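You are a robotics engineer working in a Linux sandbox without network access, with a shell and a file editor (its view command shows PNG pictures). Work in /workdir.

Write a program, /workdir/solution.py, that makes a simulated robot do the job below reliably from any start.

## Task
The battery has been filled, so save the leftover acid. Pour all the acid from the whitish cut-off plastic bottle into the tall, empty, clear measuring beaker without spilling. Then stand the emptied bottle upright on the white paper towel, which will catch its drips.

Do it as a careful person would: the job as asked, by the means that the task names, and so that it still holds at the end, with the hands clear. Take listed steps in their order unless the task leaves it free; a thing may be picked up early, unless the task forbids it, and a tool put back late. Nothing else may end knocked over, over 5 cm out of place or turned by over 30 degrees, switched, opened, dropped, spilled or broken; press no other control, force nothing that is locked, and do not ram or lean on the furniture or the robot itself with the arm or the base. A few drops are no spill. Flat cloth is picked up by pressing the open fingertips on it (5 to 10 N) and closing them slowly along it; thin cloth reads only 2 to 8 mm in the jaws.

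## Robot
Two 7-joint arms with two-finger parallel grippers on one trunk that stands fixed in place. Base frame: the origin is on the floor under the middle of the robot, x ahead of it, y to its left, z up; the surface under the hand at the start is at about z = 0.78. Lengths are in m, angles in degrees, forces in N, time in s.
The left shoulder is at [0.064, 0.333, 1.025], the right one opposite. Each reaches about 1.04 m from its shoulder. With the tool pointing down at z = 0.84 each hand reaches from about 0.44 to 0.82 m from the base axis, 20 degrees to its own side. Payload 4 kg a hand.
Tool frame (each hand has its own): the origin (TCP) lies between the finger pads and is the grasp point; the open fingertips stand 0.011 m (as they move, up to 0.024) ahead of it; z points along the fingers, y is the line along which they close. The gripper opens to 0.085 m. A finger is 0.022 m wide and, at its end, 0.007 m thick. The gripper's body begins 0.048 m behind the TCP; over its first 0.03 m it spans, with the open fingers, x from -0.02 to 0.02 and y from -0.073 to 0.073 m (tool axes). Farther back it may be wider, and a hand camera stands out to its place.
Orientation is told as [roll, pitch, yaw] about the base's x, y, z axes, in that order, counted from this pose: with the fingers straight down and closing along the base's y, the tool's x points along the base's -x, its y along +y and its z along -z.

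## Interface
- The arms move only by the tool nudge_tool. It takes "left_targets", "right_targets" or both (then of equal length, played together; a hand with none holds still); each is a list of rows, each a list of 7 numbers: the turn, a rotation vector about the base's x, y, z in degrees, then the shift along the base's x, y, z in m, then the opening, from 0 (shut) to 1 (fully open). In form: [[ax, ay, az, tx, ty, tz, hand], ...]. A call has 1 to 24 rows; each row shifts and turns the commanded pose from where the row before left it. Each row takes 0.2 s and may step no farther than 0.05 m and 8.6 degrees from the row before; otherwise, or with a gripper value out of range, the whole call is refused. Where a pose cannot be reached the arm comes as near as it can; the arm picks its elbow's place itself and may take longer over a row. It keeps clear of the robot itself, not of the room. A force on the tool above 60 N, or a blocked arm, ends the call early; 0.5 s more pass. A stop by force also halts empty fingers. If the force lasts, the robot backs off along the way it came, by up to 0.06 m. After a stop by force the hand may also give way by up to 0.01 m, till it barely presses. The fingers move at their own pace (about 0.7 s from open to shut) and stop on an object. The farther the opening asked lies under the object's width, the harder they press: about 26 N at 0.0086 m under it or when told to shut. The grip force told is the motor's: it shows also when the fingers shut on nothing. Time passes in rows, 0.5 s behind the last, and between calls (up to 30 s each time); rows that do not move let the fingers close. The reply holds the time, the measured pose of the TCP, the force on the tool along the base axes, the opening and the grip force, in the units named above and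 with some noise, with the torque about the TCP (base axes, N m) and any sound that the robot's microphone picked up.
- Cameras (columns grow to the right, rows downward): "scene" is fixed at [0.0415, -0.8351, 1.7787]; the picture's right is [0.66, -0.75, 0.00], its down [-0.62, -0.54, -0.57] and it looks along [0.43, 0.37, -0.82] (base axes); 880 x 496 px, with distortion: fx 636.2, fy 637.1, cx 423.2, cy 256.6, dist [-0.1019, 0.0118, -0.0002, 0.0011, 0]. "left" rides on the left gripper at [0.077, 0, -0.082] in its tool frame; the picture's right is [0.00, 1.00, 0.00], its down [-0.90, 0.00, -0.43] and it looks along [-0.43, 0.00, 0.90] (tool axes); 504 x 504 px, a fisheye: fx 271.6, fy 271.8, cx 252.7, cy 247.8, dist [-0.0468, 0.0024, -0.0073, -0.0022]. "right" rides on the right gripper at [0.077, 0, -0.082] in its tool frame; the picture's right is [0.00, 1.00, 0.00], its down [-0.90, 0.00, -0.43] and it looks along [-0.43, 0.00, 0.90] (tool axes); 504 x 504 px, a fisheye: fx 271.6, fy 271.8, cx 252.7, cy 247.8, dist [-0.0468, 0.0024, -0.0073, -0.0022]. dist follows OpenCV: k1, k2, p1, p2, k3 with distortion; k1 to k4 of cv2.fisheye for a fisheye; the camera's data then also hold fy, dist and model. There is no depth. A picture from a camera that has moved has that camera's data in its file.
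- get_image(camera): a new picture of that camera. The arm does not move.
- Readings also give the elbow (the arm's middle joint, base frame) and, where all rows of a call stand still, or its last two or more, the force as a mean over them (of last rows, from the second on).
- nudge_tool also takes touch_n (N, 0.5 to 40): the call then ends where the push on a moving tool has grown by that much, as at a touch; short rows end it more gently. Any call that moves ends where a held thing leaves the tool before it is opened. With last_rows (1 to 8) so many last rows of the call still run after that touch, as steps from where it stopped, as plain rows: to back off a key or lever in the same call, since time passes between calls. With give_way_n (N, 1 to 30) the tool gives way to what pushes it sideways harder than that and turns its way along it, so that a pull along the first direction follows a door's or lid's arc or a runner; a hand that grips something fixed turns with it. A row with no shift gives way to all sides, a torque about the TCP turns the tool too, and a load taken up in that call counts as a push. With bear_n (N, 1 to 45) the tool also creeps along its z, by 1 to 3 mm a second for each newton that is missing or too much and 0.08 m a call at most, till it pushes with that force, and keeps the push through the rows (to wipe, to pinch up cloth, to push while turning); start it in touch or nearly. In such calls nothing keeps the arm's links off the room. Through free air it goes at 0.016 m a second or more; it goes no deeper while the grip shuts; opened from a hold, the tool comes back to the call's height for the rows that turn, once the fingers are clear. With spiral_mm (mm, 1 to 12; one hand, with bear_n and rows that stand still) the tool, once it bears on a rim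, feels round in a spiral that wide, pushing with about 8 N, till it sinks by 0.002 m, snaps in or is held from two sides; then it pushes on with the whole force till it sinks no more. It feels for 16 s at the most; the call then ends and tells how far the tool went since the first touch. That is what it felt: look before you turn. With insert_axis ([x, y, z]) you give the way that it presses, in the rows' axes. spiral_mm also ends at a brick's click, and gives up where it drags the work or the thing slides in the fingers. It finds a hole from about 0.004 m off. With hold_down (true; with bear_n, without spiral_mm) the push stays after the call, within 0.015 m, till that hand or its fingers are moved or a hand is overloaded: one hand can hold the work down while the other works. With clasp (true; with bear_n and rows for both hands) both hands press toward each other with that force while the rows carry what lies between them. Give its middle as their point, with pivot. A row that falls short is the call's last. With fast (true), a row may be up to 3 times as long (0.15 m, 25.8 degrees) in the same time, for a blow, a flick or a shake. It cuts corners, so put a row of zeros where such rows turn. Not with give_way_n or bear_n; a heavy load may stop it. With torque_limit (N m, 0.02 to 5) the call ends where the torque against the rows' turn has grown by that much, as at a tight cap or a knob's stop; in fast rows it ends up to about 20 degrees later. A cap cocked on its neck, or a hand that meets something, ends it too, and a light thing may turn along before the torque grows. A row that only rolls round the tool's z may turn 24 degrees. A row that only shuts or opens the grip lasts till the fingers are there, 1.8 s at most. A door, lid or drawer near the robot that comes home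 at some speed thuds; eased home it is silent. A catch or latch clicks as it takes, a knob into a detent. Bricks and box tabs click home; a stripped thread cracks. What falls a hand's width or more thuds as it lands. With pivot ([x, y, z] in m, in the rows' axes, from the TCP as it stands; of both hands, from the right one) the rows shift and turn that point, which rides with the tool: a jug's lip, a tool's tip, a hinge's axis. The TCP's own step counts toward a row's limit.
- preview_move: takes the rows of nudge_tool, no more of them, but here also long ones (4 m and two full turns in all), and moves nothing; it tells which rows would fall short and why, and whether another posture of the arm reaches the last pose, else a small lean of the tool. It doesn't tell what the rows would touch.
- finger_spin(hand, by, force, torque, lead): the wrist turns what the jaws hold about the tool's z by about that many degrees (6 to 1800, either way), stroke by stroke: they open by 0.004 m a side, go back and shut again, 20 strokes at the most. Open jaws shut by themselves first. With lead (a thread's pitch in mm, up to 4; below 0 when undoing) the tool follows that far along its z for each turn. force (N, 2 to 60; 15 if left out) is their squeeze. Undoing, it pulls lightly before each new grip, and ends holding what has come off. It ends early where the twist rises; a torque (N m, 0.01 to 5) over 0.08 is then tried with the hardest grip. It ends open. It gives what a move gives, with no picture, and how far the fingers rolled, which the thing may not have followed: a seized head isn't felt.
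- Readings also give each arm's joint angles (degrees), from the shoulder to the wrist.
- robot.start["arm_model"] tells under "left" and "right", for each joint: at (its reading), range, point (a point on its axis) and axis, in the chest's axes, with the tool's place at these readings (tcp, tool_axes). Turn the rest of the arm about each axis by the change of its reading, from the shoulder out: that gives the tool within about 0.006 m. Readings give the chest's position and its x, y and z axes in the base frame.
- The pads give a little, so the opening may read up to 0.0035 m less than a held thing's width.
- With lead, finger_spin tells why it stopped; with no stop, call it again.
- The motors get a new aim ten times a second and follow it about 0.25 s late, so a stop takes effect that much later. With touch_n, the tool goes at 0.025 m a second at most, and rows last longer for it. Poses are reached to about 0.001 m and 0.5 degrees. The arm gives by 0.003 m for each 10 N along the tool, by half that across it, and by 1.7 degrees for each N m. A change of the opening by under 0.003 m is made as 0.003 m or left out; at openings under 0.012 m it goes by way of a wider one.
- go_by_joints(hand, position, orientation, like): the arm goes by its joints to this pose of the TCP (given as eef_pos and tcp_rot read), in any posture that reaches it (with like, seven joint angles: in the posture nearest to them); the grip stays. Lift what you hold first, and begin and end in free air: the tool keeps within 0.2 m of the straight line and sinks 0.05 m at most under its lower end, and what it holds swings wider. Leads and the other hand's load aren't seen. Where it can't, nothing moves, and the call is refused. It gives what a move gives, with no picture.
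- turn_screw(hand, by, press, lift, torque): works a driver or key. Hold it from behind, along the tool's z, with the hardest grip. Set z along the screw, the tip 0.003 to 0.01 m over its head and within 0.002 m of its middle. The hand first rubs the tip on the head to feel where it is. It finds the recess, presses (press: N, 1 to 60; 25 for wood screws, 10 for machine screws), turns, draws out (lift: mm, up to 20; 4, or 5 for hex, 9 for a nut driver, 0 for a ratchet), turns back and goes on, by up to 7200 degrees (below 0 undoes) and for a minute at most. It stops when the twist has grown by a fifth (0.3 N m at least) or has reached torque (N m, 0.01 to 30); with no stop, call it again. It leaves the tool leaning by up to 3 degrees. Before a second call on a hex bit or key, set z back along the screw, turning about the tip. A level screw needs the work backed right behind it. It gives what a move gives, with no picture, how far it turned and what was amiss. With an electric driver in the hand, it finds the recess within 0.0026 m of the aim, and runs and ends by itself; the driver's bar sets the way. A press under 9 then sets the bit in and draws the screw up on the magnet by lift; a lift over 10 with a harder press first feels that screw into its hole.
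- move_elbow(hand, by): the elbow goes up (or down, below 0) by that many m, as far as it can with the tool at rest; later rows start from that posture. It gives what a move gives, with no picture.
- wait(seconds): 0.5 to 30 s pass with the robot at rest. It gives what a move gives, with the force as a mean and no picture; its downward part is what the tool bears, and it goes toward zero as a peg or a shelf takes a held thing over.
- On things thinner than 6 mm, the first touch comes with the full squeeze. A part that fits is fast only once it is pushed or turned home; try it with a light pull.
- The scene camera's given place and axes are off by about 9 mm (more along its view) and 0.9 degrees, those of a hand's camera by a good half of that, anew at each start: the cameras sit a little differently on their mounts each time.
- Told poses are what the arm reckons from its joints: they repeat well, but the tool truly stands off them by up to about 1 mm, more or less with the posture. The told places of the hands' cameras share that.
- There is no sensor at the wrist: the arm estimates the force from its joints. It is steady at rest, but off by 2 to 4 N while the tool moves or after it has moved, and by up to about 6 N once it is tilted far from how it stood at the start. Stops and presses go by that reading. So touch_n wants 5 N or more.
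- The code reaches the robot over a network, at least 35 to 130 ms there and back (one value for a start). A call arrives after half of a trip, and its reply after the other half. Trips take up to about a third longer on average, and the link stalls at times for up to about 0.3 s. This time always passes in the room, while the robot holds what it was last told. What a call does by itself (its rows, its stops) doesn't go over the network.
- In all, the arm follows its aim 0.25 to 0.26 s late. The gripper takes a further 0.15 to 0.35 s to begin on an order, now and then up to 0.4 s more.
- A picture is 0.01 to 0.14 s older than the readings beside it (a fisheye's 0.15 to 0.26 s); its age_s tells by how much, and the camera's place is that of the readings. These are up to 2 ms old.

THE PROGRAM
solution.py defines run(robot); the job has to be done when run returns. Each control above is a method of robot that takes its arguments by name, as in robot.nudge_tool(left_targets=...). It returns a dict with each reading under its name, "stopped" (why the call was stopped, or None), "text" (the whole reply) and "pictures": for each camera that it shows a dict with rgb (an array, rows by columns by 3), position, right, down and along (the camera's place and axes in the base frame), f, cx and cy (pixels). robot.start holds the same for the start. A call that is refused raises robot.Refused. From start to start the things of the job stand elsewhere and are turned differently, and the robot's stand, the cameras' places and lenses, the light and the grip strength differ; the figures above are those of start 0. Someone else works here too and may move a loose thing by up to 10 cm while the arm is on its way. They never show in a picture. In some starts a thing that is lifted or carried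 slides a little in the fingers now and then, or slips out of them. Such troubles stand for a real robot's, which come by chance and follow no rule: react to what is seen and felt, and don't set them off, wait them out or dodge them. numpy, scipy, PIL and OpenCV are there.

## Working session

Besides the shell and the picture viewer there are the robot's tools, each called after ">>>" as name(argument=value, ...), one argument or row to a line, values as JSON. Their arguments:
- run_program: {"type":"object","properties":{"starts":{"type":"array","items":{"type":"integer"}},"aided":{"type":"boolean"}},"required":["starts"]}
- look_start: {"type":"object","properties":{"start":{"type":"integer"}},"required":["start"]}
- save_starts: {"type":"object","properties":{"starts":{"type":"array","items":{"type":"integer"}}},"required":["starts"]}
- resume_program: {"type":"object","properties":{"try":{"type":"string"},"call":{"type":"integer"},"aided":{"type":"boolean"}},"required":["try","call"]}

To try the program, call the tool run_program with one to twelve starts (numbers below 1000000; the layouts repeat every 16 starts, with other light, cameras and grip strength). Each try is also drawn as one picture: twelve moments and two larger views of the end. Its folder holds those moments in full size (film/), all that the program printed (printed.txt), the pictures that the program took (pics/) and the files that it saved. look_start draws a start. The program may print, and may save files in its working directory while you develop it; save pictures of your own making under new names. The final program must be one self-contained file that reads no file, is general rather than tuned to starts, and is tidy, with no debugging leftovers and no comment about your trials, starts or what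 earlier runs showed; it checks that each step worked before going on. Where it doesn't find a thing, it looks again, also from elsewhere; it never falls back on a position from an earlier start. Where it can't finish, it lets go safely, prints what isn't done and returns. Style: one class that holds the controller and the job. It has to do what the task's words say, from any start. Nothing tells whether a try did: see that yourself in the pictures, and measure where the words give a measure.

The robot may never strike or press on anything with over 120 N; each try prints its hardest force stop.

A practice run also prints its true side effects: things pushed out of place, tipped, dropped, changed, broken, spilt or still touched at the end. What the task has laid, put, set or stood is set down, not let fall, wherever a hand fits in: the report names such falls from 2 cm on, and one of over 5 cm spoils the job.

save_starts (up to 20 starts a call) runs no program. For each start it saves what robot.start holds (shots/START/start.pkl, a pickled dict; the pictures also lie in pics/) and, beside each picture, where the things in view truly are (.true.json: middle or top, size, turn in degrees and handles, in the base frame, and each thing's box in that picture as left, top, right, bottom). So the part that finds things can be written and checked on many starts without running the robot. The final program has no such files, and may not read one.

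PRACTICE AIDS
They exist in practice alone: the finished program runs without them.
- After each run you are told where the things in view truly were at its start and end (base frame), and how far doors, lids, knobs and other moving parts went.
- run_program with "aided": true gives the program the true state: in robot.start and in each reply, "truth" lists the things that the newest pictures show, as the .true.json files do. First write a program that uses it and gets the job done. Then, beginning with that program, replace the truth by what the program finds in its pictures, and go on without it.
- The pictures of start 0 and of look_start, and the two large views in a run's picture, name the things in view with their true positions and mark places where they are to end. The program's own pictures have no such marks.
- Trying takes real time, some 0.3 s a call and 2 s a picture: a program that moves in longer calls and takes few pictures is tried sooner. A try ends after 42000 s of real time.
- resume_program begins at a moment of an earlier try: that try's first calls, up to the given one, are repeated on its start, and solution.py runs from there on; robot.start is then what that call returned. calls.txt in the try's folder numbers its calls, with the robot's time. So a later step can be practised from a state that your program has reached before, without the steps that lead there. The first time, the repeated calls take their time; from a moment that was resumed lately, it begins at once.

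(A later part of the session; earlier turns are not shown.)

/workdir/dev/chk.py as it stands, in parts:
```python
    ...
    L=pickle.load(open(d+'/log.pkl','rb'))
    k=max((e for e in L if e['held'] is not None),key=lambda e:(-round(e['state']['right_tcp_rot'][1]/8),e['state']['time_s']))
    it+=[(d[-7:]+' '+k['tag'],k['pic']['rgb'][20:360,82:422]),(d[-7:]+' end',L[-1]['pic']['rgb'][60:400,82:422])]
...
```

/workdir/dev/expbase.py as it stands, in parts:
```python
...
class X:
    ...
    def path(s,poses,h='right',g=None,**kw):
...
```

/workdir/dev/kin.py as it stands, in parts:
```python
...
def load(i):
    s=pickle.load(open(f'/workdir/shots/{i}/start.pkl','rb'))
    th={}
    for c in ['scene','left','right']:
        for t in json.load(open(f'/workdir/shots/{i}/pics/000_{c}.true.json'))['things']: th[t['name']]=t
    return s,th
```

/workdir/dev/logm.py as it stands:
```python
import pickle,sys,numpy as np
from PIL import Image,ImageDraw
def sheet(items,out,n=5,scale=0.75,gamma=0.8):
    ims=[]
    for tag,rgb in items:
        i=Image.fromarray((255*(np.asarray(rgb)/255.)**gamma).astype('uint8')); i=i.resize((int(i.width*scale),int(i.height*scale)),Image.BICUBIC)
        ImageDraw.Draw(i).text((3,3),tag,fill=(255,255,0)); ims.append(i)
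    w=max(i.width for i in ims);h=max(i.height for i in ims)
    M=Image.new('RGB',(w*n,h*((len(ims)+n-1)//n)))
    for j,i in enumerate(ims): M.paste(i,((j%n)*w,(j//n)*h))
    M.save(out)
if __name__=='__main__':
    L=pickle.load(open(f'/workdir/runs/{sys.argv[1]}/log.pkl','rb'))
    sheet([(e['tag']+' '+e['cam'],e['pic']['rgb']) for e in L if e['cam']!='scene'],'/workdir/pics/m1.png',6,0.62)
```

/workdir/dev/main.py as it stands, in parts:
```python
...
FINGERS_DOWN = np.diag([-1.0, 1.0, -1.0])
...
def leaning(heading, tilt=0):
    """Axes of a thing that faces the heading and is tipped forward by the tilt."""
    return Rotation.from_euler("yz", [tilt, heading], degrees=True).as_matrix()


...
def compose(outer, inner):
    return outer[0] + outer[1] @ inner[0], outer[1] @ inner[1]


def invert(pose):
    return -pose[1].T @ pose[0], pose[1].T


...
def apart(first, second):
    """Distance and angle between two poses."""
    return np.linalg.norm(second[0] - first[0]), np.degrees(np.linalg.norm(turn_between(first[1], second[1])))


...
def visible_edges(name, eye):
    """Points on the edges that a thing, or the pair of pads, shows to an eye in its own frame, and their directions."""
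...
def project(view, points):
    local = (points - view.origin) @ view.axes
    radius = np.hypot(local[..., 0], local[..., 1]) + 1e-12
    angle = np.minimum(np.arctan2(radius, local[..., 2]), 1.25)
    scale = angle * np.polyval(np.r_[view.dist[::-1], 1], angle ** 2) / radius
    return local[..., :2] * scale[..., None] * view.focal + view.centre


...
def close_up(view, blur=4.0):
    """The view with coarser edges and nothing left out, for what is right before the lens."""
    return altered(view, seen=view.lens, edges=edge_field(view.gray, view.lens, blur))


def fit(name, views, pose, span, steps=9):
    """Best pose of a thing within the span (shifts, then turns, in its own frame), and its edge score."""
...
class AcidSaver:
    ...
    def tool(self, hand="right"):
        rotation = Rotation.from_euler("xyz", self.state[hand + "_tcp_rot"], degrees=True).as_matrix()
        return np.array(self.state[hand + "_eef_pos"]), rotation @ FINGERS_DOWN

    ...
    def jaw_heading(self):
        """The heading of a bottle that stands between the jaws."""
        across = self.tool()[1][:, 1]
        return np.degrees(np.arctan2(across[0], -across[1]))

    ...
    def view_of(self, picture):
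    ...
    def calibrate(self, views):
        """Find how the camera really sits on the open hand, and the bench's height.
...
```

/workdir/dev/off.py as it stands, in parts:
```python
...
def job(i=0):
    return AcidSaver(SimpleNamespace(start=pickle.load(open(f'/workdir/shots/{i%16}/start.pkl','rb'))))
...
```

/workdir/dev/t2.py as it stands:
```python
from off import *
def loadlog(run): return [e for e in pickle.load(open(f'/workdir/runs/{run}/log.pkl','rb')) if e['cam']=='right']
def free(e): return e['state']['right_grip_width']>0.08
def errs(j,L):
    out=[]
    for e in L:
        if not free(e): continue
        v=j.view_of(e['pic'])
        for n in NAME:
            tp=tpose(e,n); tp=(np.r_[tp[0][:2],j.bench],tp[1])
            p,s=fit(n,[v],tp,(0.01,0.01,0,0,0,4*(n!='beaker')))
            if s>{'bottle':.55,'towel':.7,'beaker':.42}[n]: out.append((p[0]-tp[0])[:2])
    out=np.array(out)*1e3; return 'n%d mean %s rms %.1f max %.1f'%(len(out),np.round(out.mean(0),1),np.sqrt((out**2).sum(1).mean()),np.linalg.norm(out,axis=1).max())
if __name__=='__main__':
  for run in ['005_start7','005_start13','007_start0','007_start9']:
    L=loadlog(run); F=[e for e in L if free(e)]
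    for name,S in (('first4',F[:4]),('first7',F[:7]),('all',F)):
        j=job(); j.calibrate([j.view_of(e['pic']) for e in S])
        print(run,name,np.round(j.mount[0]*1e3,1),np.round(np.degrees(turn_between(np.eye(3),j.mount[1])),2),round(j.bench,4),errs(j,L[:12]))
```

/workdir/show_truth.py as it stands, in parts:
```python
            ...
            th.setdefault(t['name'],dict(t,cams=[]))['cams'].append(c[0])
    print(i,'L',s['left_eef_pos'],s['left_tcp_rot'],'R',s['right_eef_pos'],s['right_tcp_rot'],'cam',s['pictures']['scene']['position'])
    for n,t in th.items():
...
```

>>> run_program(
  starts=[54,55,56,57,58,59,60,61,62,63,64,65],
)

```text
start 54: the program ran to its end; ended at 104 s after 64 calls; force stops 0; side effects: none; picture: runs/028_start54/film.png
truly, at the start (base frame, m): cut-off plastic bottle middle [0.35, -0.428, 0.843], turned 102.0 degrees; tall measuring beaker middle [0.395, -0.558, 0.84], turned 59.0 degrees; white paper towel middle [0.38, -0.13, 0.781], its own corners [[0.318, -0.065, 0.783], [0.318, -0.195, 0.784], [0.442, -0.195, 0.78], [0.442, -0.066, 0.782]], 100% lying open; white business card middle [0.568, -0.193, 0.78], turned 0.0 degrees; blue T-handle wrench middle [0.664, -0.117, 0.786], turned -114.0 degrees; open motorcycle battery middle [0.711, -0.153, 0.824], turned -91.0 degrees; blue and yellow business card middle [0.568, -0.249, 0.78], turned 0.0 degrees
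truly, at the end (base frame, m): cut-off plastic bottle middle [0.378, -0.125, 0.843], turned 110.0 degrees; tall measuring beaker middle [0.395, -0.558, 0.84], turned 59.0 degrees; white paper towel middle [0.38, -0.13, 0.781], its own corners [[0.318, -0.065, 0.783], [0.318, -0.195, 0.784], [0.442, -0.195, 0.78], [0.442, -0.066, 0.782]], 100% lying open; white business card middle [0.568, -0.193, 0.78], turned 0.0 degrees; blue and yellow business card middle [0.568, -0.249, 0.78], turned 0.0 degrees; blue T-handle wrench middle [0.664, -0.117, 0.786], turned -114.0 degrees; wallet flap middle [0.636, 0.322, 0.795], turned to -0.0 degrees (shut 0.0, open 178.0); black wallet middle [0.636, 0.322, 0.788], turned -115.0 degrees; red flux brush middle [0.651, 0.446, 0.793], turned -37.0 degrees; open motorcycle battery middle [0.711, -0.153, 0.824], turned -91.0 degrees; red flux brush middle [0.66, 0.473, 0.793], turned -36.0 degrees; dark green tea tin middle [0.794, 0.441, 0.868], turned -90.0 degrees; white glue tube cap middle [0.727, 0.267, 0.795], turned -105.0 degrees; yellow glue tube middle [0.733, 0.296, 0.789], turned -105.0 degrees
truly, parts that move: wallet flap turns from 0 (shut) to 178 (open) degrees: -0 at the start, -0 to -0 on the way, -0 at the end; voltmeter clip jaw turns from 0 (shut) to 27 (open) degrees: -0 at the start, -0 to -0 on the way, -0 at the end; wide syringe plunger slides from 0 (shut) to 42 (open) mm: -0 at the start, -0 to -0 on the way, -0 at the end; tweezers arm turns from 0 (shut) to 5 (open) degrees: -0 at the start, -0 to -0 on the way, -0 at the end
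Done: the acid is in the beaker and the bottle stands on the towel.

start 55: the program ran to its end; ended at 148 s after 92 calls; force stops 0; side effects: none; picture: runs/028_start55/film.png
truly, at the start (base frame, m): cut-off plastic bottle middle [0.295, -0.271, 0.843], turned 176.0 degrees; tall measuring beaker middle [0.242, -0.451, 0.84], turned 134.0 degrees; white paper towel middle [0.33, -0.08, 0.781], its own corners [[0.268, -0.015, 0.783], [0.268, -0.145, 0.784], [0.392, -0.145, 0.78], [0.392, -0.016, 0.782]], 100% lying open; white business card middle [0.518, -0.143, 0.78], turned 0.0 degrees; blue and yellow business card middle [0.518, -0.199, 0.78], turned 0.0 degrees; open motorcycle battery middle [0.661, -0.103, 0.824], turned -91.0 degrees; blue T-handle wrench middle [0.614, -0.067, 0.786], turned -114.0 degrees
truly, at the end (base frame, m): cut-off plastic bottle middle [0.328, -0.076, 0.843], turned 131.0 degrees; tall measuring beaker middle [0.242, -0.451, 0.84], turned 134.0 degrees; white paper towel middle [0.33, -0.08, 0.781], its own corners [[0.268, -0.015, 0.783], [0.268, -0.145, 0.784], [0.392, -0.145, 0.78], [0.392, -0.015, 0.782]], 100% lying open; white business card middle [0.518, -0.143, 0.78], turned 0.0 degrees; blue and yellow business card middle [0.518, -0.199, 0.78], turned 0.0 degrees; wallet flap middle [0.586, 0.372, 0.795], turned to -0.0 degrees (shut 0.0, open 178.0); black wallet middle [0.586, 0.372, 0.788], turned -115.0 degrees; red flux brush middle [0.601, 0.496, 0.793], turned -37.0 degrees; blue T-handle wrench middle [0.614, -0.067, 0.786], turned -114.0 degrees; white glue tube cap middle [0.677, 0.317, 0.795], turned -105.0 degrees; dark green tea tin middle [0.744, 0.491, 0.868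], turned -90.0 degrees; yellow glue tube middle [0.683, 0.346, 0.789], turned -105.0 degrees; red flux brush middle [0.61, 0.523, 0.793], turned -36.0 degrees; black-lead clip middle [0.702, 0.326, 0.785], turned 102.0 degrees; black-lead clip jaw middle [0.712, 0.326, 0.785], turned to -0.0 degrees (shut 0.0, open 27.0); open motorcycle battery middle [0.661, -0.103, 0.824], turned -91.0 degrees
truly, parts that move: wallet flap turns from 0 (shut) to 178 (open) degrees: -0 at the start, -0 to -0 on the way, -0 at the end; black-lead clip jaw turns from 0 (shut) to 27 (open) degrees: -0 at the start, -0 to -0 on the way, -0 at the end; red-lead clip jaw turns from 0 (shut) to 27 (open) degrees: -0 at the start, -0 to -0 on the way, -0 at the end; wide syringe plunger slides from 0 (shut) to 42 (open) mm: -0 at the start, -0 to -0 on the way, -0 at the end; voltmeter clip jaw turns from 0 (shut) to 27 (open) degrees: -0 at the start, -0 to -0 on the way, -0 at the end; voltmeter dial turns from 0 (shut) to 55 (open) degrees: 0 at the start, 0 to 0 on the way, 0 at the end
Done: the acid is in the beaker and the bottle stands on the towel.

start 56: the program ran to its end; ended at 206 s after 117 calls; force stops 0; side effects: none; picture: runs/028_start56/film.png
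truly, at the start (base frame, m): cut-off plastic bottle middle [0.483, -0.317, 0.843], turned 95.0 degrees; tall measuring beaker middle [0.494, -0.518, 0.84], turned -15.0 degrees; white paper towel middle [0.43, -0.08, 0.781], its own corners [[0.368, -0.015, 0.783], [0.368, -0.145, 0.784], [0.492, -0.145, 0.78], [0.492, -0.016, 0.782]], 100% lying open; white business card middle [0.618, -0.143, 0.78], turned 0.0 degrees; blue and yellow business card middle [0.618, -0.199, 0.78], turned 0.0 degrees
truly, at the end (base frame, m): cut-off plastic bottle middle [0.432, -0.08, 0.843], turned 121.0 degrees; tall measuring beaker middle [0.494, -0.518, 0.84], turned -15.0 degrees; white paper towel middle [0.43, -0.081, 0.781], its own corners [[0.369, -0.015, 0.783], [0.368, -0.145, 0.784], [0.492, -0.146, 0.78], [0.493, -0.017, 0.782]], 100% lying open; white business card middle [0.618, -0.143, 0.78], turned 0.0 degrees; blue and yellow business card middle [0.618, -0.199, 0.78], turned 0.0 degrees; blue T-handle wrench middle [0.714, -0.067, 0.786], turned -114.0 degrees; wallet flap middle [0.686, 0.372, 0.795], turned to -0.0 degrees (shut 0.0, open 178.0); black wallet middle [0.686, 0.372, 0.788], turned -115.0 degrees; open motorcycle battery middle [0.761, -0.103, 0.824], turned -91.0 degrees; red flux brush middle [0.701, 0.496, 0.793], turned -37.0 degrees
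truly, parts that move: wallet flap turns from 0 (shut) to 178 (open) degrees: -0 at the start, -0 to -0 on the way, -0 at the end; voltmeter clip jaw turns from 0 (shut) to 27 (open) degrees: -0 at the start, -0 to -0 on the way, -0 at the end; wide syringe plunger slides from 0 (shut) to 42 (open) mm: -0 at the start, -0 to -0 on the way, -0 at the end; tweezers arm turns from 0 (shut) to 5 (open) degrees: -0 at the start, -0 to -0 on the way, -0 at the end; voltmeter dial turns from 0 (shut) to 55 (open) degrees: 0 at the start, 0 to 0 on the way, 0 at the end
Starting over: the bottle has slid too far in the fingers
Done: the acid is in the beaker and the bottle stands on the towel.

start 57: the program ran to its end; ended at 158 s after 92 calls; force stops 0; side effects: none; picture: runs/028_start57/film.png
truly, at the start (base frame, m): cut-off plastic bottle middle [0.519, -0.337, 0.843], turned 140.0 degrees; tall measuring beaker middle [0.518, -0.596, 0.84], turned 18.0 degrees; white paper towel middle [0.43, -0.13, 0.781], its own corners [[0.368, -0.065, 0.783], [0.368, -0.195, 0.784], [0.492, -0.195, 0.78], [0.492, -0.066, 0.782]], 100% lying open
truly, at the end (base frame, m): cut-off plastic bottle middle [0.429, -0.127, 0.843], turned 111.0 degrees; tall measuring beaker middle [0.518, -0.596, 0.84], turned 18.0 degrees; white paper towel middle [0.43, -0.13, 0.781], its own corners [[0.368, -0.065, 0.783], [0.368, -0.195, 0.784], [0.492, -0.195, 0.78], [0.492, -0.066, 0.782]], 100% lying open; white business card middle [0.618, -0.193, 0.78], turned 0.0 degrees; blue and yellow business card middle [0.618, -0.249, 0.78], turned 0.0 degrees; blue T-handle wrench middle [0.714, -0.117, 0.786], turned -114.0 degrees; wallet flap middle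 [0.686, 0.322, 0.795], turned to -0.0 degrees (shut 0.0, open 178.0); open motorcycle battery middle [0.761, -0.153, 0.824], turned -91.0 degrees; black wallet middle [0.686, 0.322, 0.788], turned -115.0 degrees; red flux brush middle [0.701, 0.446, 0.793], turned -37.0 degrees; red flux brush middle [0.71, 0.473, 0.793], turned -36.0 degrees
truly, parts that move: wallet flap turns from 0 (shut) to 178 (open) degrees: -0 at the start, -0 to -0 on the way, -0 at the end; voltmeter clip jaw turns from 0 (shut) to 27 (open) degrees: -0 at the start, -0 to -0 on the way, -0 at the end; wide syringe plunger slides from 0 (shut) to 42 (open) mm: -0 at the start, -0 to -0 on the way, -0 at the end; tweezers arm turns from 0 (shut) to 5 (open) degrees: -0 at the start, -0 to -0 on the way, -0 at the end; voltmeter dial turns from 0 (shut) to 55 (open) degrees: 0 at the start, 0 to 0 on the way, 0 at the end
Done: the acid is in the beaker and the bottle stands on the towel.

start 58: the program ran to its end; ended at 136 s after 80 calls; force stops 0; side effects: none; picture: runs/028_start58/film.png
truly, at the start (base frame, m): cut-off plastic bottle middle [0.395, -0.37, 0.843], turned -24.0 degrees; tall measuring beaker middle [0.377, -0.574, 0.84], turned 156.0 degrees; white paper towel middle [0.38, -0.13, 0.781], its own corners [[0.318, -0.065, 0.783], [0.318, -0.195, 0.784], [0.442, -0.195, 0.78], [0.442, -0.066, 0.782]], 100% lying open; white business card middle [0.568, -0.193, 0.78], turned 0.0 degrees; blue T-handle wrench middle [0.664, -0.117, 0.786], turned -114.0 degrees; open motorcycle battery middle [0.711, -0.153, 0.824], turned -91.0 degrees; blue and yellow business card middle [0.568, -0.249, 0.78], turned 0.0 degrees
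truly, at the end (base frame, m): cut-off plastic bottle middle [0.382, -0.133, 0.843], turned -70.0 degrees; tall measuring beaker middle [0.377, -0.574, 0.84], turned 156.0 degrees; white paper towel middle [0.38, -0.13, 0.781], its own corners [[0.318, -0.065, 0.783], [0.318, -0.195, 0.784], [0.442, -0.195, 0.78], [0.442, -0.066, 0.782]], 100% lying open; white business card middle [0.568, -0.193, 0.78], turned 0.0 degrees; blue and yellow business card middle [0.568, -0.249, 0.78], turned 0.0 degrees; blue T-handle wrench middle [0.664, -0.117, 0.786], turned -114.0 degrees; wallet flap middle [0.636, 0.322, 0.795], turned to -0.0 degrees (shut 0.0, open 178.0); black wallet middle [0.636, 0.322, 0.788], turned -115.0 degrees; red flux brush middle [0.651, 0.446, 0.793], turned -37.0 degrees; open motorcycle battery middle [0.711, -0.153, 0.824], turned -91.0 degrees; red flux brush middle [0.66, 0.473, 0.793], turned -36.0 degrees; dark green tea tin middle [0.794, 0.441, 0.868], turned -90.0 degrees; white glue tube cap middle [0.727, 0.267, 0.795], turned -105.0 degrees; yellow glue tube middle [0.733, 0.296, 0.789], turned -105.0 degrees
truly, parts that move: wallet flap turns from 0 (shut) to 178 (open) degrees: -0 at the start, -0 to -0 on the way, -0 at the end; voltmeter clip jaw turns from 0 (shut) to 27 (open) degrees: -0 at the start, -0 to -0 on the way, -0 at the end; wide syringe plunger slides from 0 (shut) to 42 (open) mm: -0 at the start, -0 to -0 on the way, -0 at the end; tweezers arm turns from 0 (shut) to 5 (open) degrees: -0 at the start, -0 to -0 on the way, -0 at the end
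Done: the acid is in the beaker and the bottle stands on the towel.

start 59: the program ran to its end; ended at 141 s after 80 calls; force stops 0; side effects: none; picture: runs/028_start59/film.png
truly, at the start (base frame, m): cut-off plastic bottle middle [0.333, -0.348, 0.843], turned -178.0 degrees; tall measuring beaker middle [0.373, -0.488, 0.84], turned -175.0 degrees; white paper towel middle [0.38, -0.18, 0.781], its own corners [[0.318, -0.115, 0.783], [0.318, -0.245, 0.784], [0.442, -0.245, 0.78], [0.442, -0.116, 0.782]], 100% lying open; blue and yellow business card middle [0.568, -0.299, 0.78], turned 0.0 degrees; tarnished steel ruler middle [0.618, -0.55, 0.781], turned -91.0 degrees; white business card middle [0.568, -0.243, 0.78], turned 0.0 degrees
truly, at the end (base frame, m): cut-off plastic bottle middle [0.378, -0.179, 0.843], turned 102.0 degrees; tall measuring beaker middle [0.373, -0.488, 0.84], turned -175.0 degrees; white paper towel middle [0.38, -0.18, 0.781], its own corners [[0.318, -0.115, 0.783], [0.318, -0.245, 0.784], [0.442, -0.245, 0.78], [0.442, -0.116, 0.782]], 100% lying open; white business card middle [0.568, -0.243, 0.78], turned 0.0 degrees; blue and yellow business card middle [0.568, -0.299, 0.78], turned 0.0 degrees; blue T-handle wrench middle [0.664, -0.167, 0.786], turned -114.0 degrees; red flux brush middle [0.651, 0.396, 0.793], turned -37.0 degrees; wallet flap middle [0.636, 0.272, 0.795], turned to -0.0 degrees (shut 0.0, open 178.0); open motorcycle battery middle [0.711, -0.203, 0.824], turned -91.0 degrees; red flux brush middle [0.66, 0.423, 0.793], turned -36.0 degrees; black wallet middle [0.636, 0.272, 0.788], turned -115.0 degrees; dark green tea tin middle [0.794, 0.391, 0.868], turned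 -90.0 degrees
truly, parts that move: wallet flap turns from 0 (shut) to 178 (open) degrees: -0 at the start, -0 to -0 on the way, -0 at the end; voltmeter clip jaw turns from 0 (shut) to 27 (open) degrees: -0 at the start, -0 to -0 on the way, -0 at the end; wide syringe plunger slides from 0 (shut) to 42 (open) mm: -0 at the start, -0 to -0 on the way, -0 at the end
Done: the acid is in the beaker and the bottle stands on the towel.

start 60: the program ran to its end; ended at 392 s after 142 calls; force stops 0; side effects: acid jug tipped; acid jug was dropped, not set down; picture: runs/028_start60/film.png
truly, at the start (base frame, m): cut-off plastic bottle middle [0.343, -0.316, 0.843], turned 91.0 degrees; tall measuring beaker middle [0.463, -0.433, 0.84], turned 19.0 degrees; white paper towel middle [0.38, -0.08, 0.781], its own corners [[0.318, -0.015, 0.783], [0.318, -0.145, 0.784], [0.442, -0.145, 0.78], [0.442, -0.016, 0.782]], 100% lying open
truly, at the end (base frame, m): cut-off plastic bottle middle [0.458, -0.287, 0.827], turned 169.0 degrees; tall measuring beaker middle [0.463, -0.433, 0.84], turned 19.0 degrees; white paper towel middle [0.38, -0.08, 0.781], its own corners [[0.318, -0.015, 0.783], [0.318, -0.145, 0.784], [0.442, -0.145, 0.78], [0.442, -0.016, 0.782]], 100% lying open; white business card middle [0.568, -0.143, 0.78], turned 0.0 degrees; blue and yellow business card middle [0.568, -0.199, 0.78], turned 0.0 degrees; wallet flap middle [0.636, 0.372, 0.795], turned to -0.0 degrees (shut 0.0, open 178.0); open motorcycle battery middle [0.711, -0.103, 0.824], turned -91.0 degrees; black wallet middle [0.636, 0.372, 0.788], turned -115.0 degrees; blue T-handle wrench middle [0.664, -0.067, 0.786], turned -114.0 degrees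; red flux brush middle [0.651, 0.496, 0.793], turned -37.0 degrees; red flux brush middle [0.66, 0.523, 0.793], turned -36.0 degrees; yellow glue tube middle [0.733, 0.346, 0.789], turned -105.0 degrees; dark green tea tin middle [0.794, 0.491, 0.868], turned -90.0 degrees
truly, parts that move: wallet flap turns from 0 (shut) to 178 (open) degrees: -0 at the start, -0 to -0 on the way, -0 at the end; voltmeter clip jaw turns from 0 (shut) to 27 (open) degrees: -0 at the start, -0 to -0 on the way, -0 at the end; voltmeter dial turns from 0 (shut) to 55 (open) degrees: 0 at the start, 0 to 0 on the way, 0 at the end; wide syringe plunger slides from 0 (shut) to 42 (open) mm: -0 at the start, -0 to -0 on the way, -0 at the end; thin syringe plunger slides from 0 (shut) to 57 (open) mm: -0 at the start, -0 to -0 on the way, -0 at the end; tweezers arm turns from 0 (shut) to 5 (open) degrees: -0 at the start, -0 to -0 on the way, -0 at the end; fan switch turns from -12 (shut) to 12 (open) degrees: -12 at the start, -12 to -12 on the way, -12 at the end
Starting over: the bottle has slid too far in the fingers
Starting over: can't find the bottle
Starting over: can't find the bottle
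Starting over: can't find the bottle
Starting over: can't find the bottle
Starting over: can't find the bottle
Starting over: can't find the bottle
Starting over: can't find the bottle
Not done: the acid is not poured and the bottle is not on the towel.

start 61: the program ran to its end; ended at 103 s after 60 calls; force stops 0; side effects: none; picture: runs/028_start61/film.png
truly, at the start (base frame, m): cut-off plastic bottle middle [0.411, -0.394, 0.843], turned 82.0 degrees; tall measuring beaker middle [0.288, -0.459, 0.84], turned 172.0 degrees; white paper towel middle [0.38, -0.18, 0.781], its own corners [[0.318, -0.115, 0.783], [0.318, -0.245, 0.784], [0.442, -0.245, 0.78], [0.442, -0.116, 0.782]], 100% lying open
truly, at the end (base frame, m): cut-off plastic bottle middle [0.382, -0.18, 0.843], turned 114.0 degrees; tall measuring beaker middle [0.288, -0.459, 0.84], turned 172.0 degrees; white paper towel middle [0.38, -0.18, 0.781], its own corners [[0.318, -0.115, 0.783], [0.319, -0.245, 0.784], [0.443, -0.245, 0.78], [0.442, -0.115, 0.782]], 100% lying open; white business card middle [0.568, -0.242, 0.78], turned 1.0 degrees; blue and yellow business card middle [0.568, -0.298, 0.78], turned 1.0 degrees; blue T-handle wrench middle [0.664, -0.167, 0.786], turned -114.0 degrees; red flux brush middle [0.651, 0.396, 0.793], turned -37.0 degrees; wallet flap middle [0.636, 0.272, 0.795], turned to -0.0 degrees (shut 0.0, open 178.0); red flux brush middle [0.66, 0.423, 0.793], turned -36.0 degrees; black wallet middle [0.636, 0.272, 0.788], turned -115.0 degrees; open motorcycle battery middle [0.711, -0.202, 0.824], turned -91.0 degrees; dark green tea tin middle [0.794, 0.391, 0.868], turned -90.0 degrees
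truly, parts that move: wallet flap turns from 0 (shut) to 178 (open) degrees: -0 at the start, -0 to -0 on the way, -0 at the end; voltmeter clip jaw turns from 0 (shut) to 27 (open) degrees: -0 at the start, -0 to -0 on the way, -0 at the end; wide syringe plunger slides from 0 (shut) to 42 (open) mm: -0 at the start, -0 to -0 on the way, -0 at the end; thin syringe plunger slides from 0 (shut) to 57 (open) mm: -0 at the start, -0 to -0 on the way, -0 at the end; tweezers arm turns from 0 (shut) to 5 (open) degrees: -0 at the start, -0 to -0 on the way, -0 at the end
Done: the acid is in the beaker and the bottle stands on the towel.

start 62: the program ran to its end; ended at 152 s after 94 calls; force stops 0; side effects: none; picture: runs/028_start62/film.png
truly, at the start (base frame, m): cut-off plastic bottle middle [0.298, -0.277, 0.843], turned 149.0 degrees; tall measuring beaker middle [0.379, -0.44, 0.84], turned -121.0 degrees; white paper towel middle [0.38, -0.13, 0.781], its own corners [[0.318, -0.065, 0.783], [0.318, -0.195, 0.784], [0.442, -0.195, 0.78], [0.442, -0.066, 0.782]], 100% lying open; tarnished steel ruler middle [0.618, -0.5, 0.781], turned -91.0 degrees
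truly, at the end (base frame, m): cut-off plastic bottle middle [0.381, -0.13, 0.843], turned 110.0 degrees; tall measuring beaker middle [0.379, -0.44, 0.84], turned -121.0 degrees; white paper towel middle [0.38, -0.13, 0.781], its own corners [[0.318, -0.065, 0.783], [0.318, -0.195, 0.784], [0.442, -0.195, 0.78], [0.442, -0.066, 0.782]], 100% lying open; white business card middle [0.568, -0.193, 0.78], turned 0.0 degrees; blue and yellow business card middle [0.568, -0.249, 0.78], turned 0.0 degrees; blue T-handle wrench middle [0.664, -0.117, 0.786], turned -114.0 degrees; wallet flap middle [0.636, 0.322, 0.795], turned to -0.0 degrees (shut 0.0, open 178.0); black wallet middle [0.636, 0.322, 0.788], turned -115.0 degrees; red flux brush middle [0.651, 0.446, 0.793], turned -37.0 degrees; open motorcycle battery middle [0.711, -0.153, 0.824], turned -91.0 degrees; red flux brush middle [0.66, 0.473, 0.793], turned -36.0 degrees; dark green tea tin middle [0.794, 0.441, 0.868], turned -90.0 degrees; white glue tube cap middle [0.727, 0.267, 0.795], turned -105.0 degrees; yellow glue tube middle [0.733, 0.296, 0.789], turned -105.0 degrees
truly, parts that move: wallet flap turns from 0 (shut) to 178 (open) degrees: -0 at the start, -0 to -0 on the way, -0 at the end; voltmeter clip jaw turns from 0 (shut) to 27 (open) degrees: -0 at the start, -0 to -0 on the way, -0 at the end; wide syringe plunger slides from 0 (shut) to 42 (open) mm: -0 at the start, -0 to -0 on the way, -0 at the end
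Done: the acid is in the beaker and the bottle stands on the towel.

start 63: the program ran to its end; ended at 131 s after 80 calls; force stops 0; side effects: none; picture: runs/028_start63/film.png
truly, at the start (base frame, m): cut-off plastic bottle middle [0.309, -0.305, 0.843], turned 23.0 degrees; tall measuring beaker middle [0.375, -0.589, 0.84], turned -178.0 degrees; white paper towel middle [0.38, -0.13, 0.781], its own corners [[0.318, -0.065, 0.783], [0.318, -0.195, 0.784], [0.442, -0.195, 0.78], [0.442, -0.066, 0.782]], 100% lying open; blue T-handle wrench middle [0.664, -0.117, 0.786], turned -114.0 degrees; white business card middle [0.568, -0.192, 0.78], turned 1.0 degrees; open motorcycle battery middle [0.711, -0.152, 0.824], turned -91.0 degrees
truly, at the end (base frame, m): cut-off plastic bottle middle [0.379, -0.127, 0.843], turned 110.0 degrees; tall measuring beaker middle [0.375, -0.589, 0.84], turned -178.0 degrees; white paper towel middle [0.38, -0.13, 0.781], its own corners [[0.318, -0.065, 0.783], [0.318, -0.195, 0.784], [0.442, -0.195, 0.78], [0.442, -0.066, 0.782]], 100% lying open; white business card middle [0.568, -0.192, 0.78], turned 1.0 degrees; blue and yellow business card middle [0.568, -0.248, 0.78], turned 1.0 degrees; blue T-handle wrench middle [0.664, -0.117, 0.786], turned -114.0 degrees; wallet flap middle [0.636, 0.322, 0.795], turned to -0.0 degrees (shut 0.0, open 178.0); black wallet middle [0.636, 0.322, 0.788], turned -115.0 degrees; red flux brush middle [0.651, 0.446, 0.793], turned -37.0 degrees; open motorcycle battery middle [0.711, -0.152, 0.824], turned -91.0 degrees; red flux brush middle [0.66, 0.473, 0.793], turned -36.0 degrees; dark green tea tin middle [0.794, 0.441, 0.868], turned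 -90.0 degrees; white glue tube cap middle [0.727, 0.267, 0.795], turned -105.0 degrees; yellow glue tube middle [0.733, 0.296, 0.789], turned -105.0 degrees
truly, parts that move: wallet flap turns from 0 (shut) to 178 (open) degrees: -0 at the start, -0 to -0 on the way, -0 at the end; voltmeter clip jaw turns from 0 (shut) to 27 (open) degrees: -0 at the start, -0 to -0 on the way, -0 at the end; wide syringe plunger slides from 0 (shut) to 42 (open) mm: -0 at the start, -0 to -0 on the way, -0 at the end; tweezers arm turns from 0 (shut) to 5 (open) degrees: -0 at the start, -0 to -0 on the way, -0 at the end; voltmeter dial turns from 0 (shut) to 55 (open) degrees: 0 at the start, 0 to 0 on the way, 0 at the end
Done: the acid is in the beaker and the bottle stands on the towel.

start 64: the program ran to its end; ended at 197 s after 122 calls; force stops 0; side effects: none; picture: runs/028_start64/film.png
truly, at the start (base frame, m): cut-off plastic bottle middle [0.315, -0.398, 0.843], turned -115.0 degrees; tall measuring beaker middle [0.448, -0.739, 0.84], turned 118.0 degrees; white paper towel middle [0.38, -0.13, 0.781], its own corners [[0.318, -0.065, 0.783], [0.318, -0.195, 0.784], [0.442, -0.195, 0.78], [0.442, -0.066, 0.782]], 100% lying open; white business card middle [0.568, -0.193, 0.78], turned 0.0 degrees
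truly, at the end (base frame, m): cut-off plastic bottle middle [0.379, -0.132, 0.843], turned -60.0 degrees; tall measuring beaker middle [0.448, -0.739, 0.84], turned 118.0 degrees; white paper towel middle [0.38, -0.13, 0.781], its own corners [[0.318, -0.065, 0.783], [0.318, -0.195, 0.784], [0.442, -0.195, 0.78], [0.442, -0.066, 0.782]], 100% lying open; white business card middle [0.568, -0.193, 0.78], turned 0.0 degrees; blue and yellow business card middle [0.568, -0.249, 0.78], turned 0.0 degrees; wallet flap middle [0.636, 0.322, 0.795], turned to -0.0 degrees (shut 0.0, open 178.0); blue T-handle wrench middle [0.664, -0.117, 0.786], turned -114.0 degrees; black wallet middle [0.636, 0.322, 0.788], turned -115.0 degrees; red flux brush middle [0.651, 0.446, 0.793], turned -37.0 degrees; red flux brush middle [0.66, 0.473, 0.793], turned -36.0 degrees; open motorcycle battery middle [0.711, -0.153, 0.824], turned -91.0 degrees; dark green tea tin middle [0.794, 0.441, 0.868], turned -90.0 degrees; white glue tube cap middle [0.727, 0.267, 0.795], turned -105.0 degrees; yellow glue tube middle [0.733, 0.296, 0.789], turned -105.0 degrees
truly, parts that move: wallet flap turns from 0 (shut) to 178 (open) degrees: -0 at the start, -0 to -0 on the way, -0 at the end; voltmeter clip jaw turns from 0 (shut) to 27 (open) degrees: -0 at the start, -0 to -0 on the way, -0 at the end; wide syringe plunger slides from 0 (shut) to 42 (open) mm: -0 at the start, -0 to -0 on the way, -0 at the end; tweezers arm turns from 0 (shut) to 5 (open) degrees: -0 at the start, -0 to -0 on the way, -0 at the end; voltmeter dial turns from 0 (shut) to 55 (open) degrees: 0 at the start, 0 to 0 on the way, 0 at the end; fan switch turns from -12 (shut) to 12 (open) degrees: -12 at the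 start, -12 to -12 on the way, -12 at the end
Starting over: the bottle has slid too far in the fingers
Starting over: the bottle has slid too far in the fingers
Done: the acid is in the beaker and the bottle stands on the towel.

start 65: the program ran to its end; ended at 122 s after 74 calls; force stops 0; side effects: none; picture: runs/028_start65/film.png
truly, at the start (base frame, m): cut-off plastic bottle middle [0.441, -0.401, 0.843], turned -80.0 degrees; tall measuring beaker middle [0.405, -0.596, 0.84], turned -117.0 degrees; white paper towel middle [0.38, -0.08, 0.781], its own corners [[0.318, -0.015, 0.783], [0.318, -0.145, 0.784], [0.442, -0.145, 0.78], [0.442, -0.016, 0.782]], 100% lying open; white business card middle [0.568, -0.143, 0.78], turned 0.0 degrees; blue T-handle wrench middle [0.664, -0.067, 0.786], turned -114.0 degrees; open motorcycle battery middle [0.711, -0.103, 0.824], turned -91.0 degrees; blue and yellow business card middle [0.568, -0.199, 0.78], turned 0.0 degrees
truly, at the end (base frame, m): cut-off plastic bottle middle [0.38, -0.079, 0.843], turned -48.0 degrees; tall measuring beaker middle [0.405, -0.596, 0.84], turned -117.0 degrees; white paper towel middle [0.38, -0.08, 0.781], its own corners [[0.318, -0.015, 0.783], [0.318, -0.145, 0.784], [0.442, -0.145, 0.78], [0.442, -0.016, 0.782]], 100% lying open; white business card middle [0.568, -0.143, 0.78], turned 0.0 degrees; blue and yellow business card middle [0.568, -0.199, 0.78], turned 0.0 degrees; wallet flap middle [0.636, 0.372, 0.795], turned to -0.0 degrees (shut 0.0, open 178.0); black wallet middle [0.636, 0.372, 0.788], turned -115.0 degrees; blue T-handle wrench middle [0.664, -0.067, 0.786], turned -114.0 degrees; red flux brush middle [0.651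, 0.496, 0.793], turned -37.0 degrees; red flux brush middle [0.66, 0.523, 0.793], turned -36.0 degrees; white glue tube cap middle [0.727, 0.317, 0.795], turned -105.0 degrees; open motorcycle battery middle [0.711, -0.103, 0.824], turned -91.0 degrees; yellow glue tube middle [0.733, 0.346, 0.789], turned -105.0 degrees; dark green tea tin middle [0.794, 0.491, 0.868], turned -90.0 degrees
truly, parts that move: wallet flap turns from 0 (shut) to 178 (open) degrees: -0 at the start, -0 to -0 on the way, -0 at the end; wide syringe plunger slides from 0 (shut) to 42 (open) mm: -0 at the start, -0 to -0 on the way, -0 at the end; voltmeter clip jaw turns from 0 (shut) to 27 (open) degrees: -0 at the start, -0 to -0 on the way, -0 at the end; voltmeter dial turns from 0 (shut) to 55 (open) degrees: 0 at the start, 0 to 0 on the way, 0 at the end; tweezers arm turns from 0 (shut) to 5 (open) degrees: -0 at the start, -0 to -0 on the way, -0 at the end
Done: the acid is in the beaker and the bottle stands on the towel.
```

View /workdir/runs/028_start60/film.png

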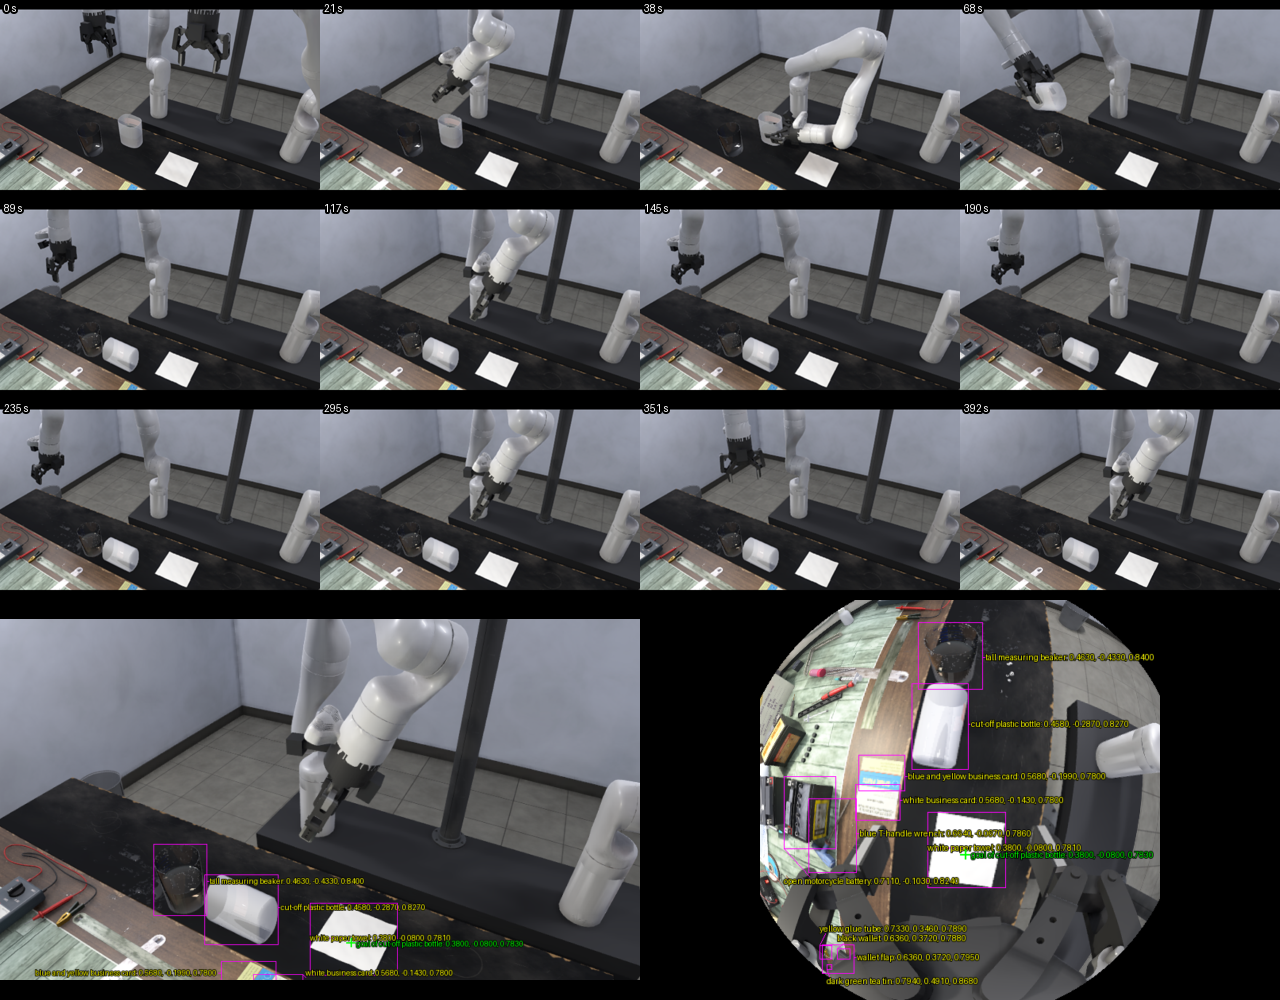

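```bash
cd /workdir/runs/028_start60; ls . pics film | head -120; cut -c1-220 calls.txt | head -70
```

```text
.:
calls.txt
film
film.png
pics
printed.txt
solution.py

film:
00_0s.png
01_21s.png
02_38s.png
03_68s.png
04_89s.png
05_117s.png
06_145s.png
07_190s.png
08_235s.png
09_295s.png
10_351s.png
11_392s.png

pics:
000_left.json
000_left.png
000_right.json
000_right.png
000_scene.json
000_scene.png
005_right.json
005_right.png
007_right.json
007_right.png
010_right.json
010_right.png
014_right.json
014_right.png
016_right.json
016_right.png
019_right.json
019_right.png
025_right.json
025_right.png
027_right.json
027_right.png
031_right.json
031_right.png
034_right.json
034_right.png
036_right.json
036_right.png
039_right.json
039_right.png
041_right.json
041_right.png
044_right.json
044_right.png
059_right.json
059_right.png
062_right.json
062_right.png
064_right.json
064_right.png
067_right.json
067_right.png
070_right.json
070_right.png
073_right.json
073_right.png
078_right.json
078_right.png
080_right.json
080_right.png
083_right.json
083_right.png
086_right.json
086_right.png
088_right.json
088_right.png
091_right.json
091_right.png
096_right.json
096_right.png
098_right.json
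098_right.png
100_right.json
100_right.png
103_right.json
103_right.png
105_right.json
105_right.png
108_right.json
108_right.png
113_right.json
113_right.png
115_right.json
115_right.png
117_right.json
117_right.png
120_right.json
120_right.png
122_right.json
122_right.png
125_right.json
125_right.png
129_right.json
129_right.png
132_right.json
132_right.png
134_right.json
134_right.png
137_right.json
137_right.png
139_right.json
139_right.png
142_right.json
142_right.png
146_right.json
146_right.png
148_right.json
1 3.2 s nudge_tool
2 5.4 s go_by_joints
3 6.8 s nudge_tool
4 6.9 s get_image
5 9.7 s nudge_tool
6 9.7 s get_image
7 12.3 s nudge_tool
8 12.3 s get_image
9 21.1 s preview_move
10 22.8 s nudge_tool
11 22.9 s get_image
12 25.6 s nudge_tool
13 25.6 s get_image
14 27.7 s nudge_tool
15 27.8 s get_image
16 30.9 s nudge_tool
17 31.9 s nudge_tool
18 33.1 s nudge_tool
19 35.4 s nudge_tool
20 35.4 s get_image
21 37.4 s nudge_tool
22 37.5 s get_image
23 38.3 s preview_move
24 41.9 s nudge_tool
25 41.9 s get_image
26 44.8 s nudge_tool
27 44.9 s get_image
28 48.3 s nudge_tool
29 48.3 s get_image
30 52.0 s nudge_tool
31 52.0 s get_image
32 55.6 s nudge_tool
33 55.7 s get_image
34 59.3 s nudge_tool
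35 59.4 s get_image
36 64.0 s nudge_tool
37 68.3 s nudge_tool
38 72.7 s nudge_tool
39 74.1 s nudge_tool
40 77.0 s nudge_tool
41 78.2 s nudge_tool
42 78.9 s nudge_tool
43 81.3 s nudge_tool
44 82.7 s nudge_tool
45 84.6 s go_by_joints
46 86.0 s nudge_tool
47 86.0 s get_image
48 88.8 s nudge_tool
49 88.9 s get_image
50 91.4 s nudge_tool
51 91.5 s get_image
52 102.7 s nudge_tool
53 102.8 s get_image
54 109.7 s nudge_tool
55 109.8 s get_image
56 117.0 s nudge_tool
57 117.0 s get_image
58 122.8 s nudge_tool
59 126.0 s go_by_joints
60 127.4 s nudge_tool
61 127.4 s get_image
62 130.2 s nudge_tool
63 130.2 s get_image
64 132.8 s nudge_tool
65 132.9 s get_image
66 145.3 s nudge_tool
67 145.3 s get_image
68 152.2 s nudge_tool
69 152.3 s get_image
70 160.3 s nudge_tool
```

```bash
cd /workdir/dev; python3 - <<'EOF'
from logm import *
d='/workdir/runs/028_start60/'
it=[(n,np.array(Image.open(d+f'pics/{n}_right.png').convert('RGB'))) for n in ('025','027','031','034','036','039','041','044')]
sheet(it,'/workdir/pics/m1.png',4,0.78,0.9)
EOF
cat /workdir/runs/028_start60/pics/044_right.json
```

```text
{"position": [0.4632, -0.4282, 1.052], "right": [-1.0, 0.002, -0.0012], "down": [0.0013, 0.9211, 0.3893], "along": [0.0019, 0.3893, -0.9211], "f": 271.6, "cx": 252.7, "cy": 247.8, "fy": 271.8, "dist": [-0.0468, 0.0024, -0.0073, -0.0022], "model": "fisheye", "age_s": 0.16}
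```

View /workdir/pics/m1.png

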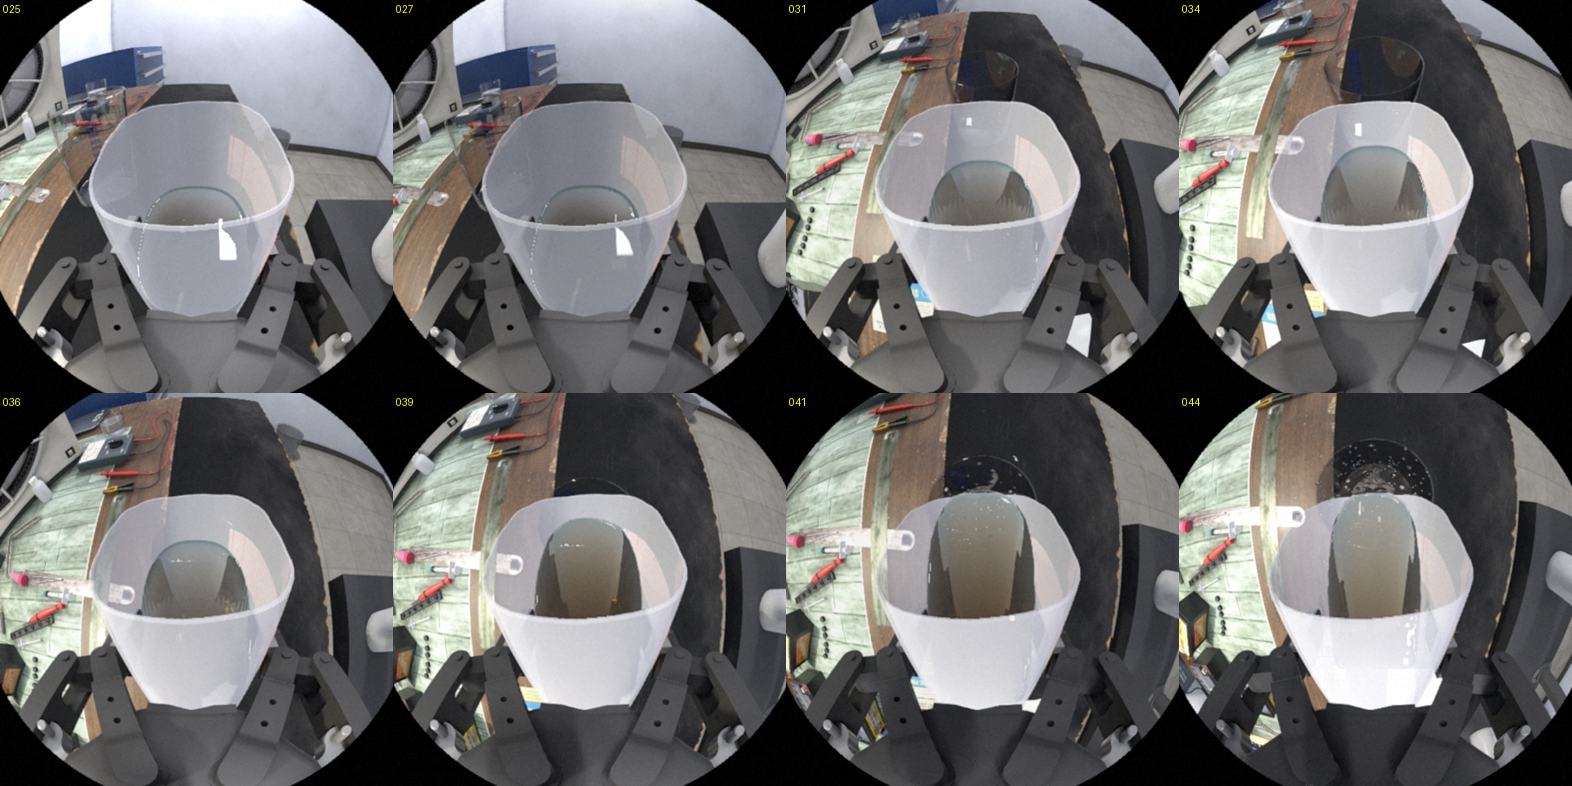

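View /workdir/runs/028_start60/film/03_68s.png

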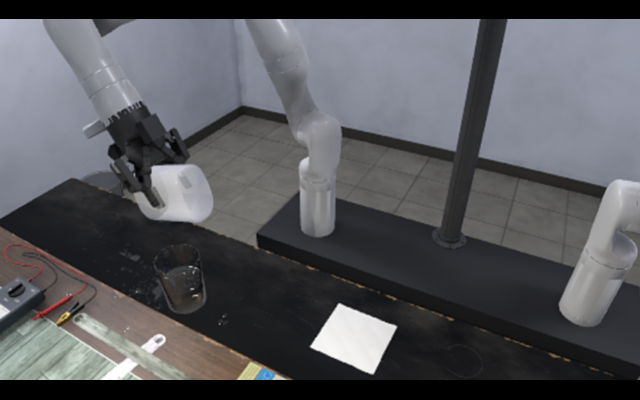

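```bash
cd /workdir/dev; cat > rp.py <<'EOF'
from t2 import *
import json,glob,os
from PIL import Image
from logm import sheet
def pics(run):
    out=[]
    for f in sorted(glob.glob(f'/workdir/runs/{run}/pics/*_right.json')):
        p=json.load(open(f)); p['rgb']=np.array(Image.open(f[:-4]+'png').convert('RGB')); p['n']=os.path.basename(f)[:3]; out.append(p)
    return out
_s=pickle.load(open('/workdir/shots/0/start.pkl','rb')); _j=AcidSaver(SimpleNamespace(start=_s))
CAM=compose(invert(_j.tool()),_j.view_of(_s['pictures']['right']).told)
def at(j,p):
    v=j.view_of(p); t=compose(v.told,invert(CAM))
    j.state=dict(j.state); j.state['right_eef_pos']=t[0]; j.state['right_tcp_rot']=Rotation.from_matrix(t[1]@FINGERS_DOWN).as_euler('xyz',degrees=True)
    return v
def calibrated(P):
    j=job(); V=[at(j,p) for p in P[:4]]; j.calibrate(V); return j
def drawn(p,v,poses):
    im=p['rgb'].copy()
    for pose,c in zip(poses,((0,255,0),(255,0,0),(255,255,0))):
        pts,_=visible_edges('bottle',pose[1].T@(v.origin-pose[0]))
        for q in project(v,pose[0]+pts@pose[1].T): cv2.circle(im,tuple(int(a) for a in q),2,c,-1)
    return im
if __name__=='__main__':
    P=pics('028_start60'); j=calibrated(P); print(j.mount[0],j.bench); it=[]
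    k=[p['n'] for p in P].index('025'); v=at(j,P[k])
    j.held=j.taken=compose(invert(j.tool()),(np.array([0.343,-0.316,j.bench]),leaning(j.jaw_heading())))
    for p in P[k:k+8]:
        v=at(j,p); near,bottle=[close_up(v)],compose(j.tool(),j.held); ob=np.r_[j.tool()[0][:2],j.bench],leaning(j.jaw_heading())
        F=[fit('bottle',near,bottle,(0.004,0,0.004,0,3,0)),fit('bottle',near,bottle,(0.024,0,0.024,0,20,0),21),fit('bottle',near,ob,(0.05,0,0.004,0,0,0),21)]
        print(p['n'],'tool z %.3f'%j.tool()[0][2],['%.2f %.0fmm %.0fdeg'%(s,apart(q,bottle)[0]*1e3,apart(q,bottle)[1]) for q,s in F])
        it.append((p['n'],drawn(p,v,[f[0] for f in F])))
    sheet(it[-4:],'/workdir/pics/m1.png',4,0.78,0.9)
EOF
python3 rp.py
```

```text
[ 0.0035  0.0058 -0.0056] 0.7799551460159436
025 tool z 0.842 ['0.74 7mm 1deg', '0.74 7mm 1deg', '0.72 4mm 0deg']
027 tool z 0.858 ['0.74 7mm 1deg', '0.74 6mm 1deg', '0.22 34mm 1deg']
031 tool z 0.928 ['0.72 6mm 1deg', '0.72 6mm 1deg', '0.35 96mm 27deg']
034 tool z 0.905 ['0.69 7mm 1deg', '0.69 6mm 1deg', '0.45 79mm 35deg']
036 tool z 0.968 ['0.73 5mm 1deg', '0.73 6mm 1deg', '0.25 147mm 35deg']
039 tool z 0.959 ['0.69 7mm 1deg', '0.69 7mm 1deg', '0.41 148mm 47deg']
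041 tool z 0.960 ['0.60 8mm 2deg', '0.61 9mm 2deg', '0.63 165mm 60deg']
044 tool z 0.967 ['0.56 7mm 1deg', '0.56 8mm 1deg', '0.65 179mm 72deg']
```

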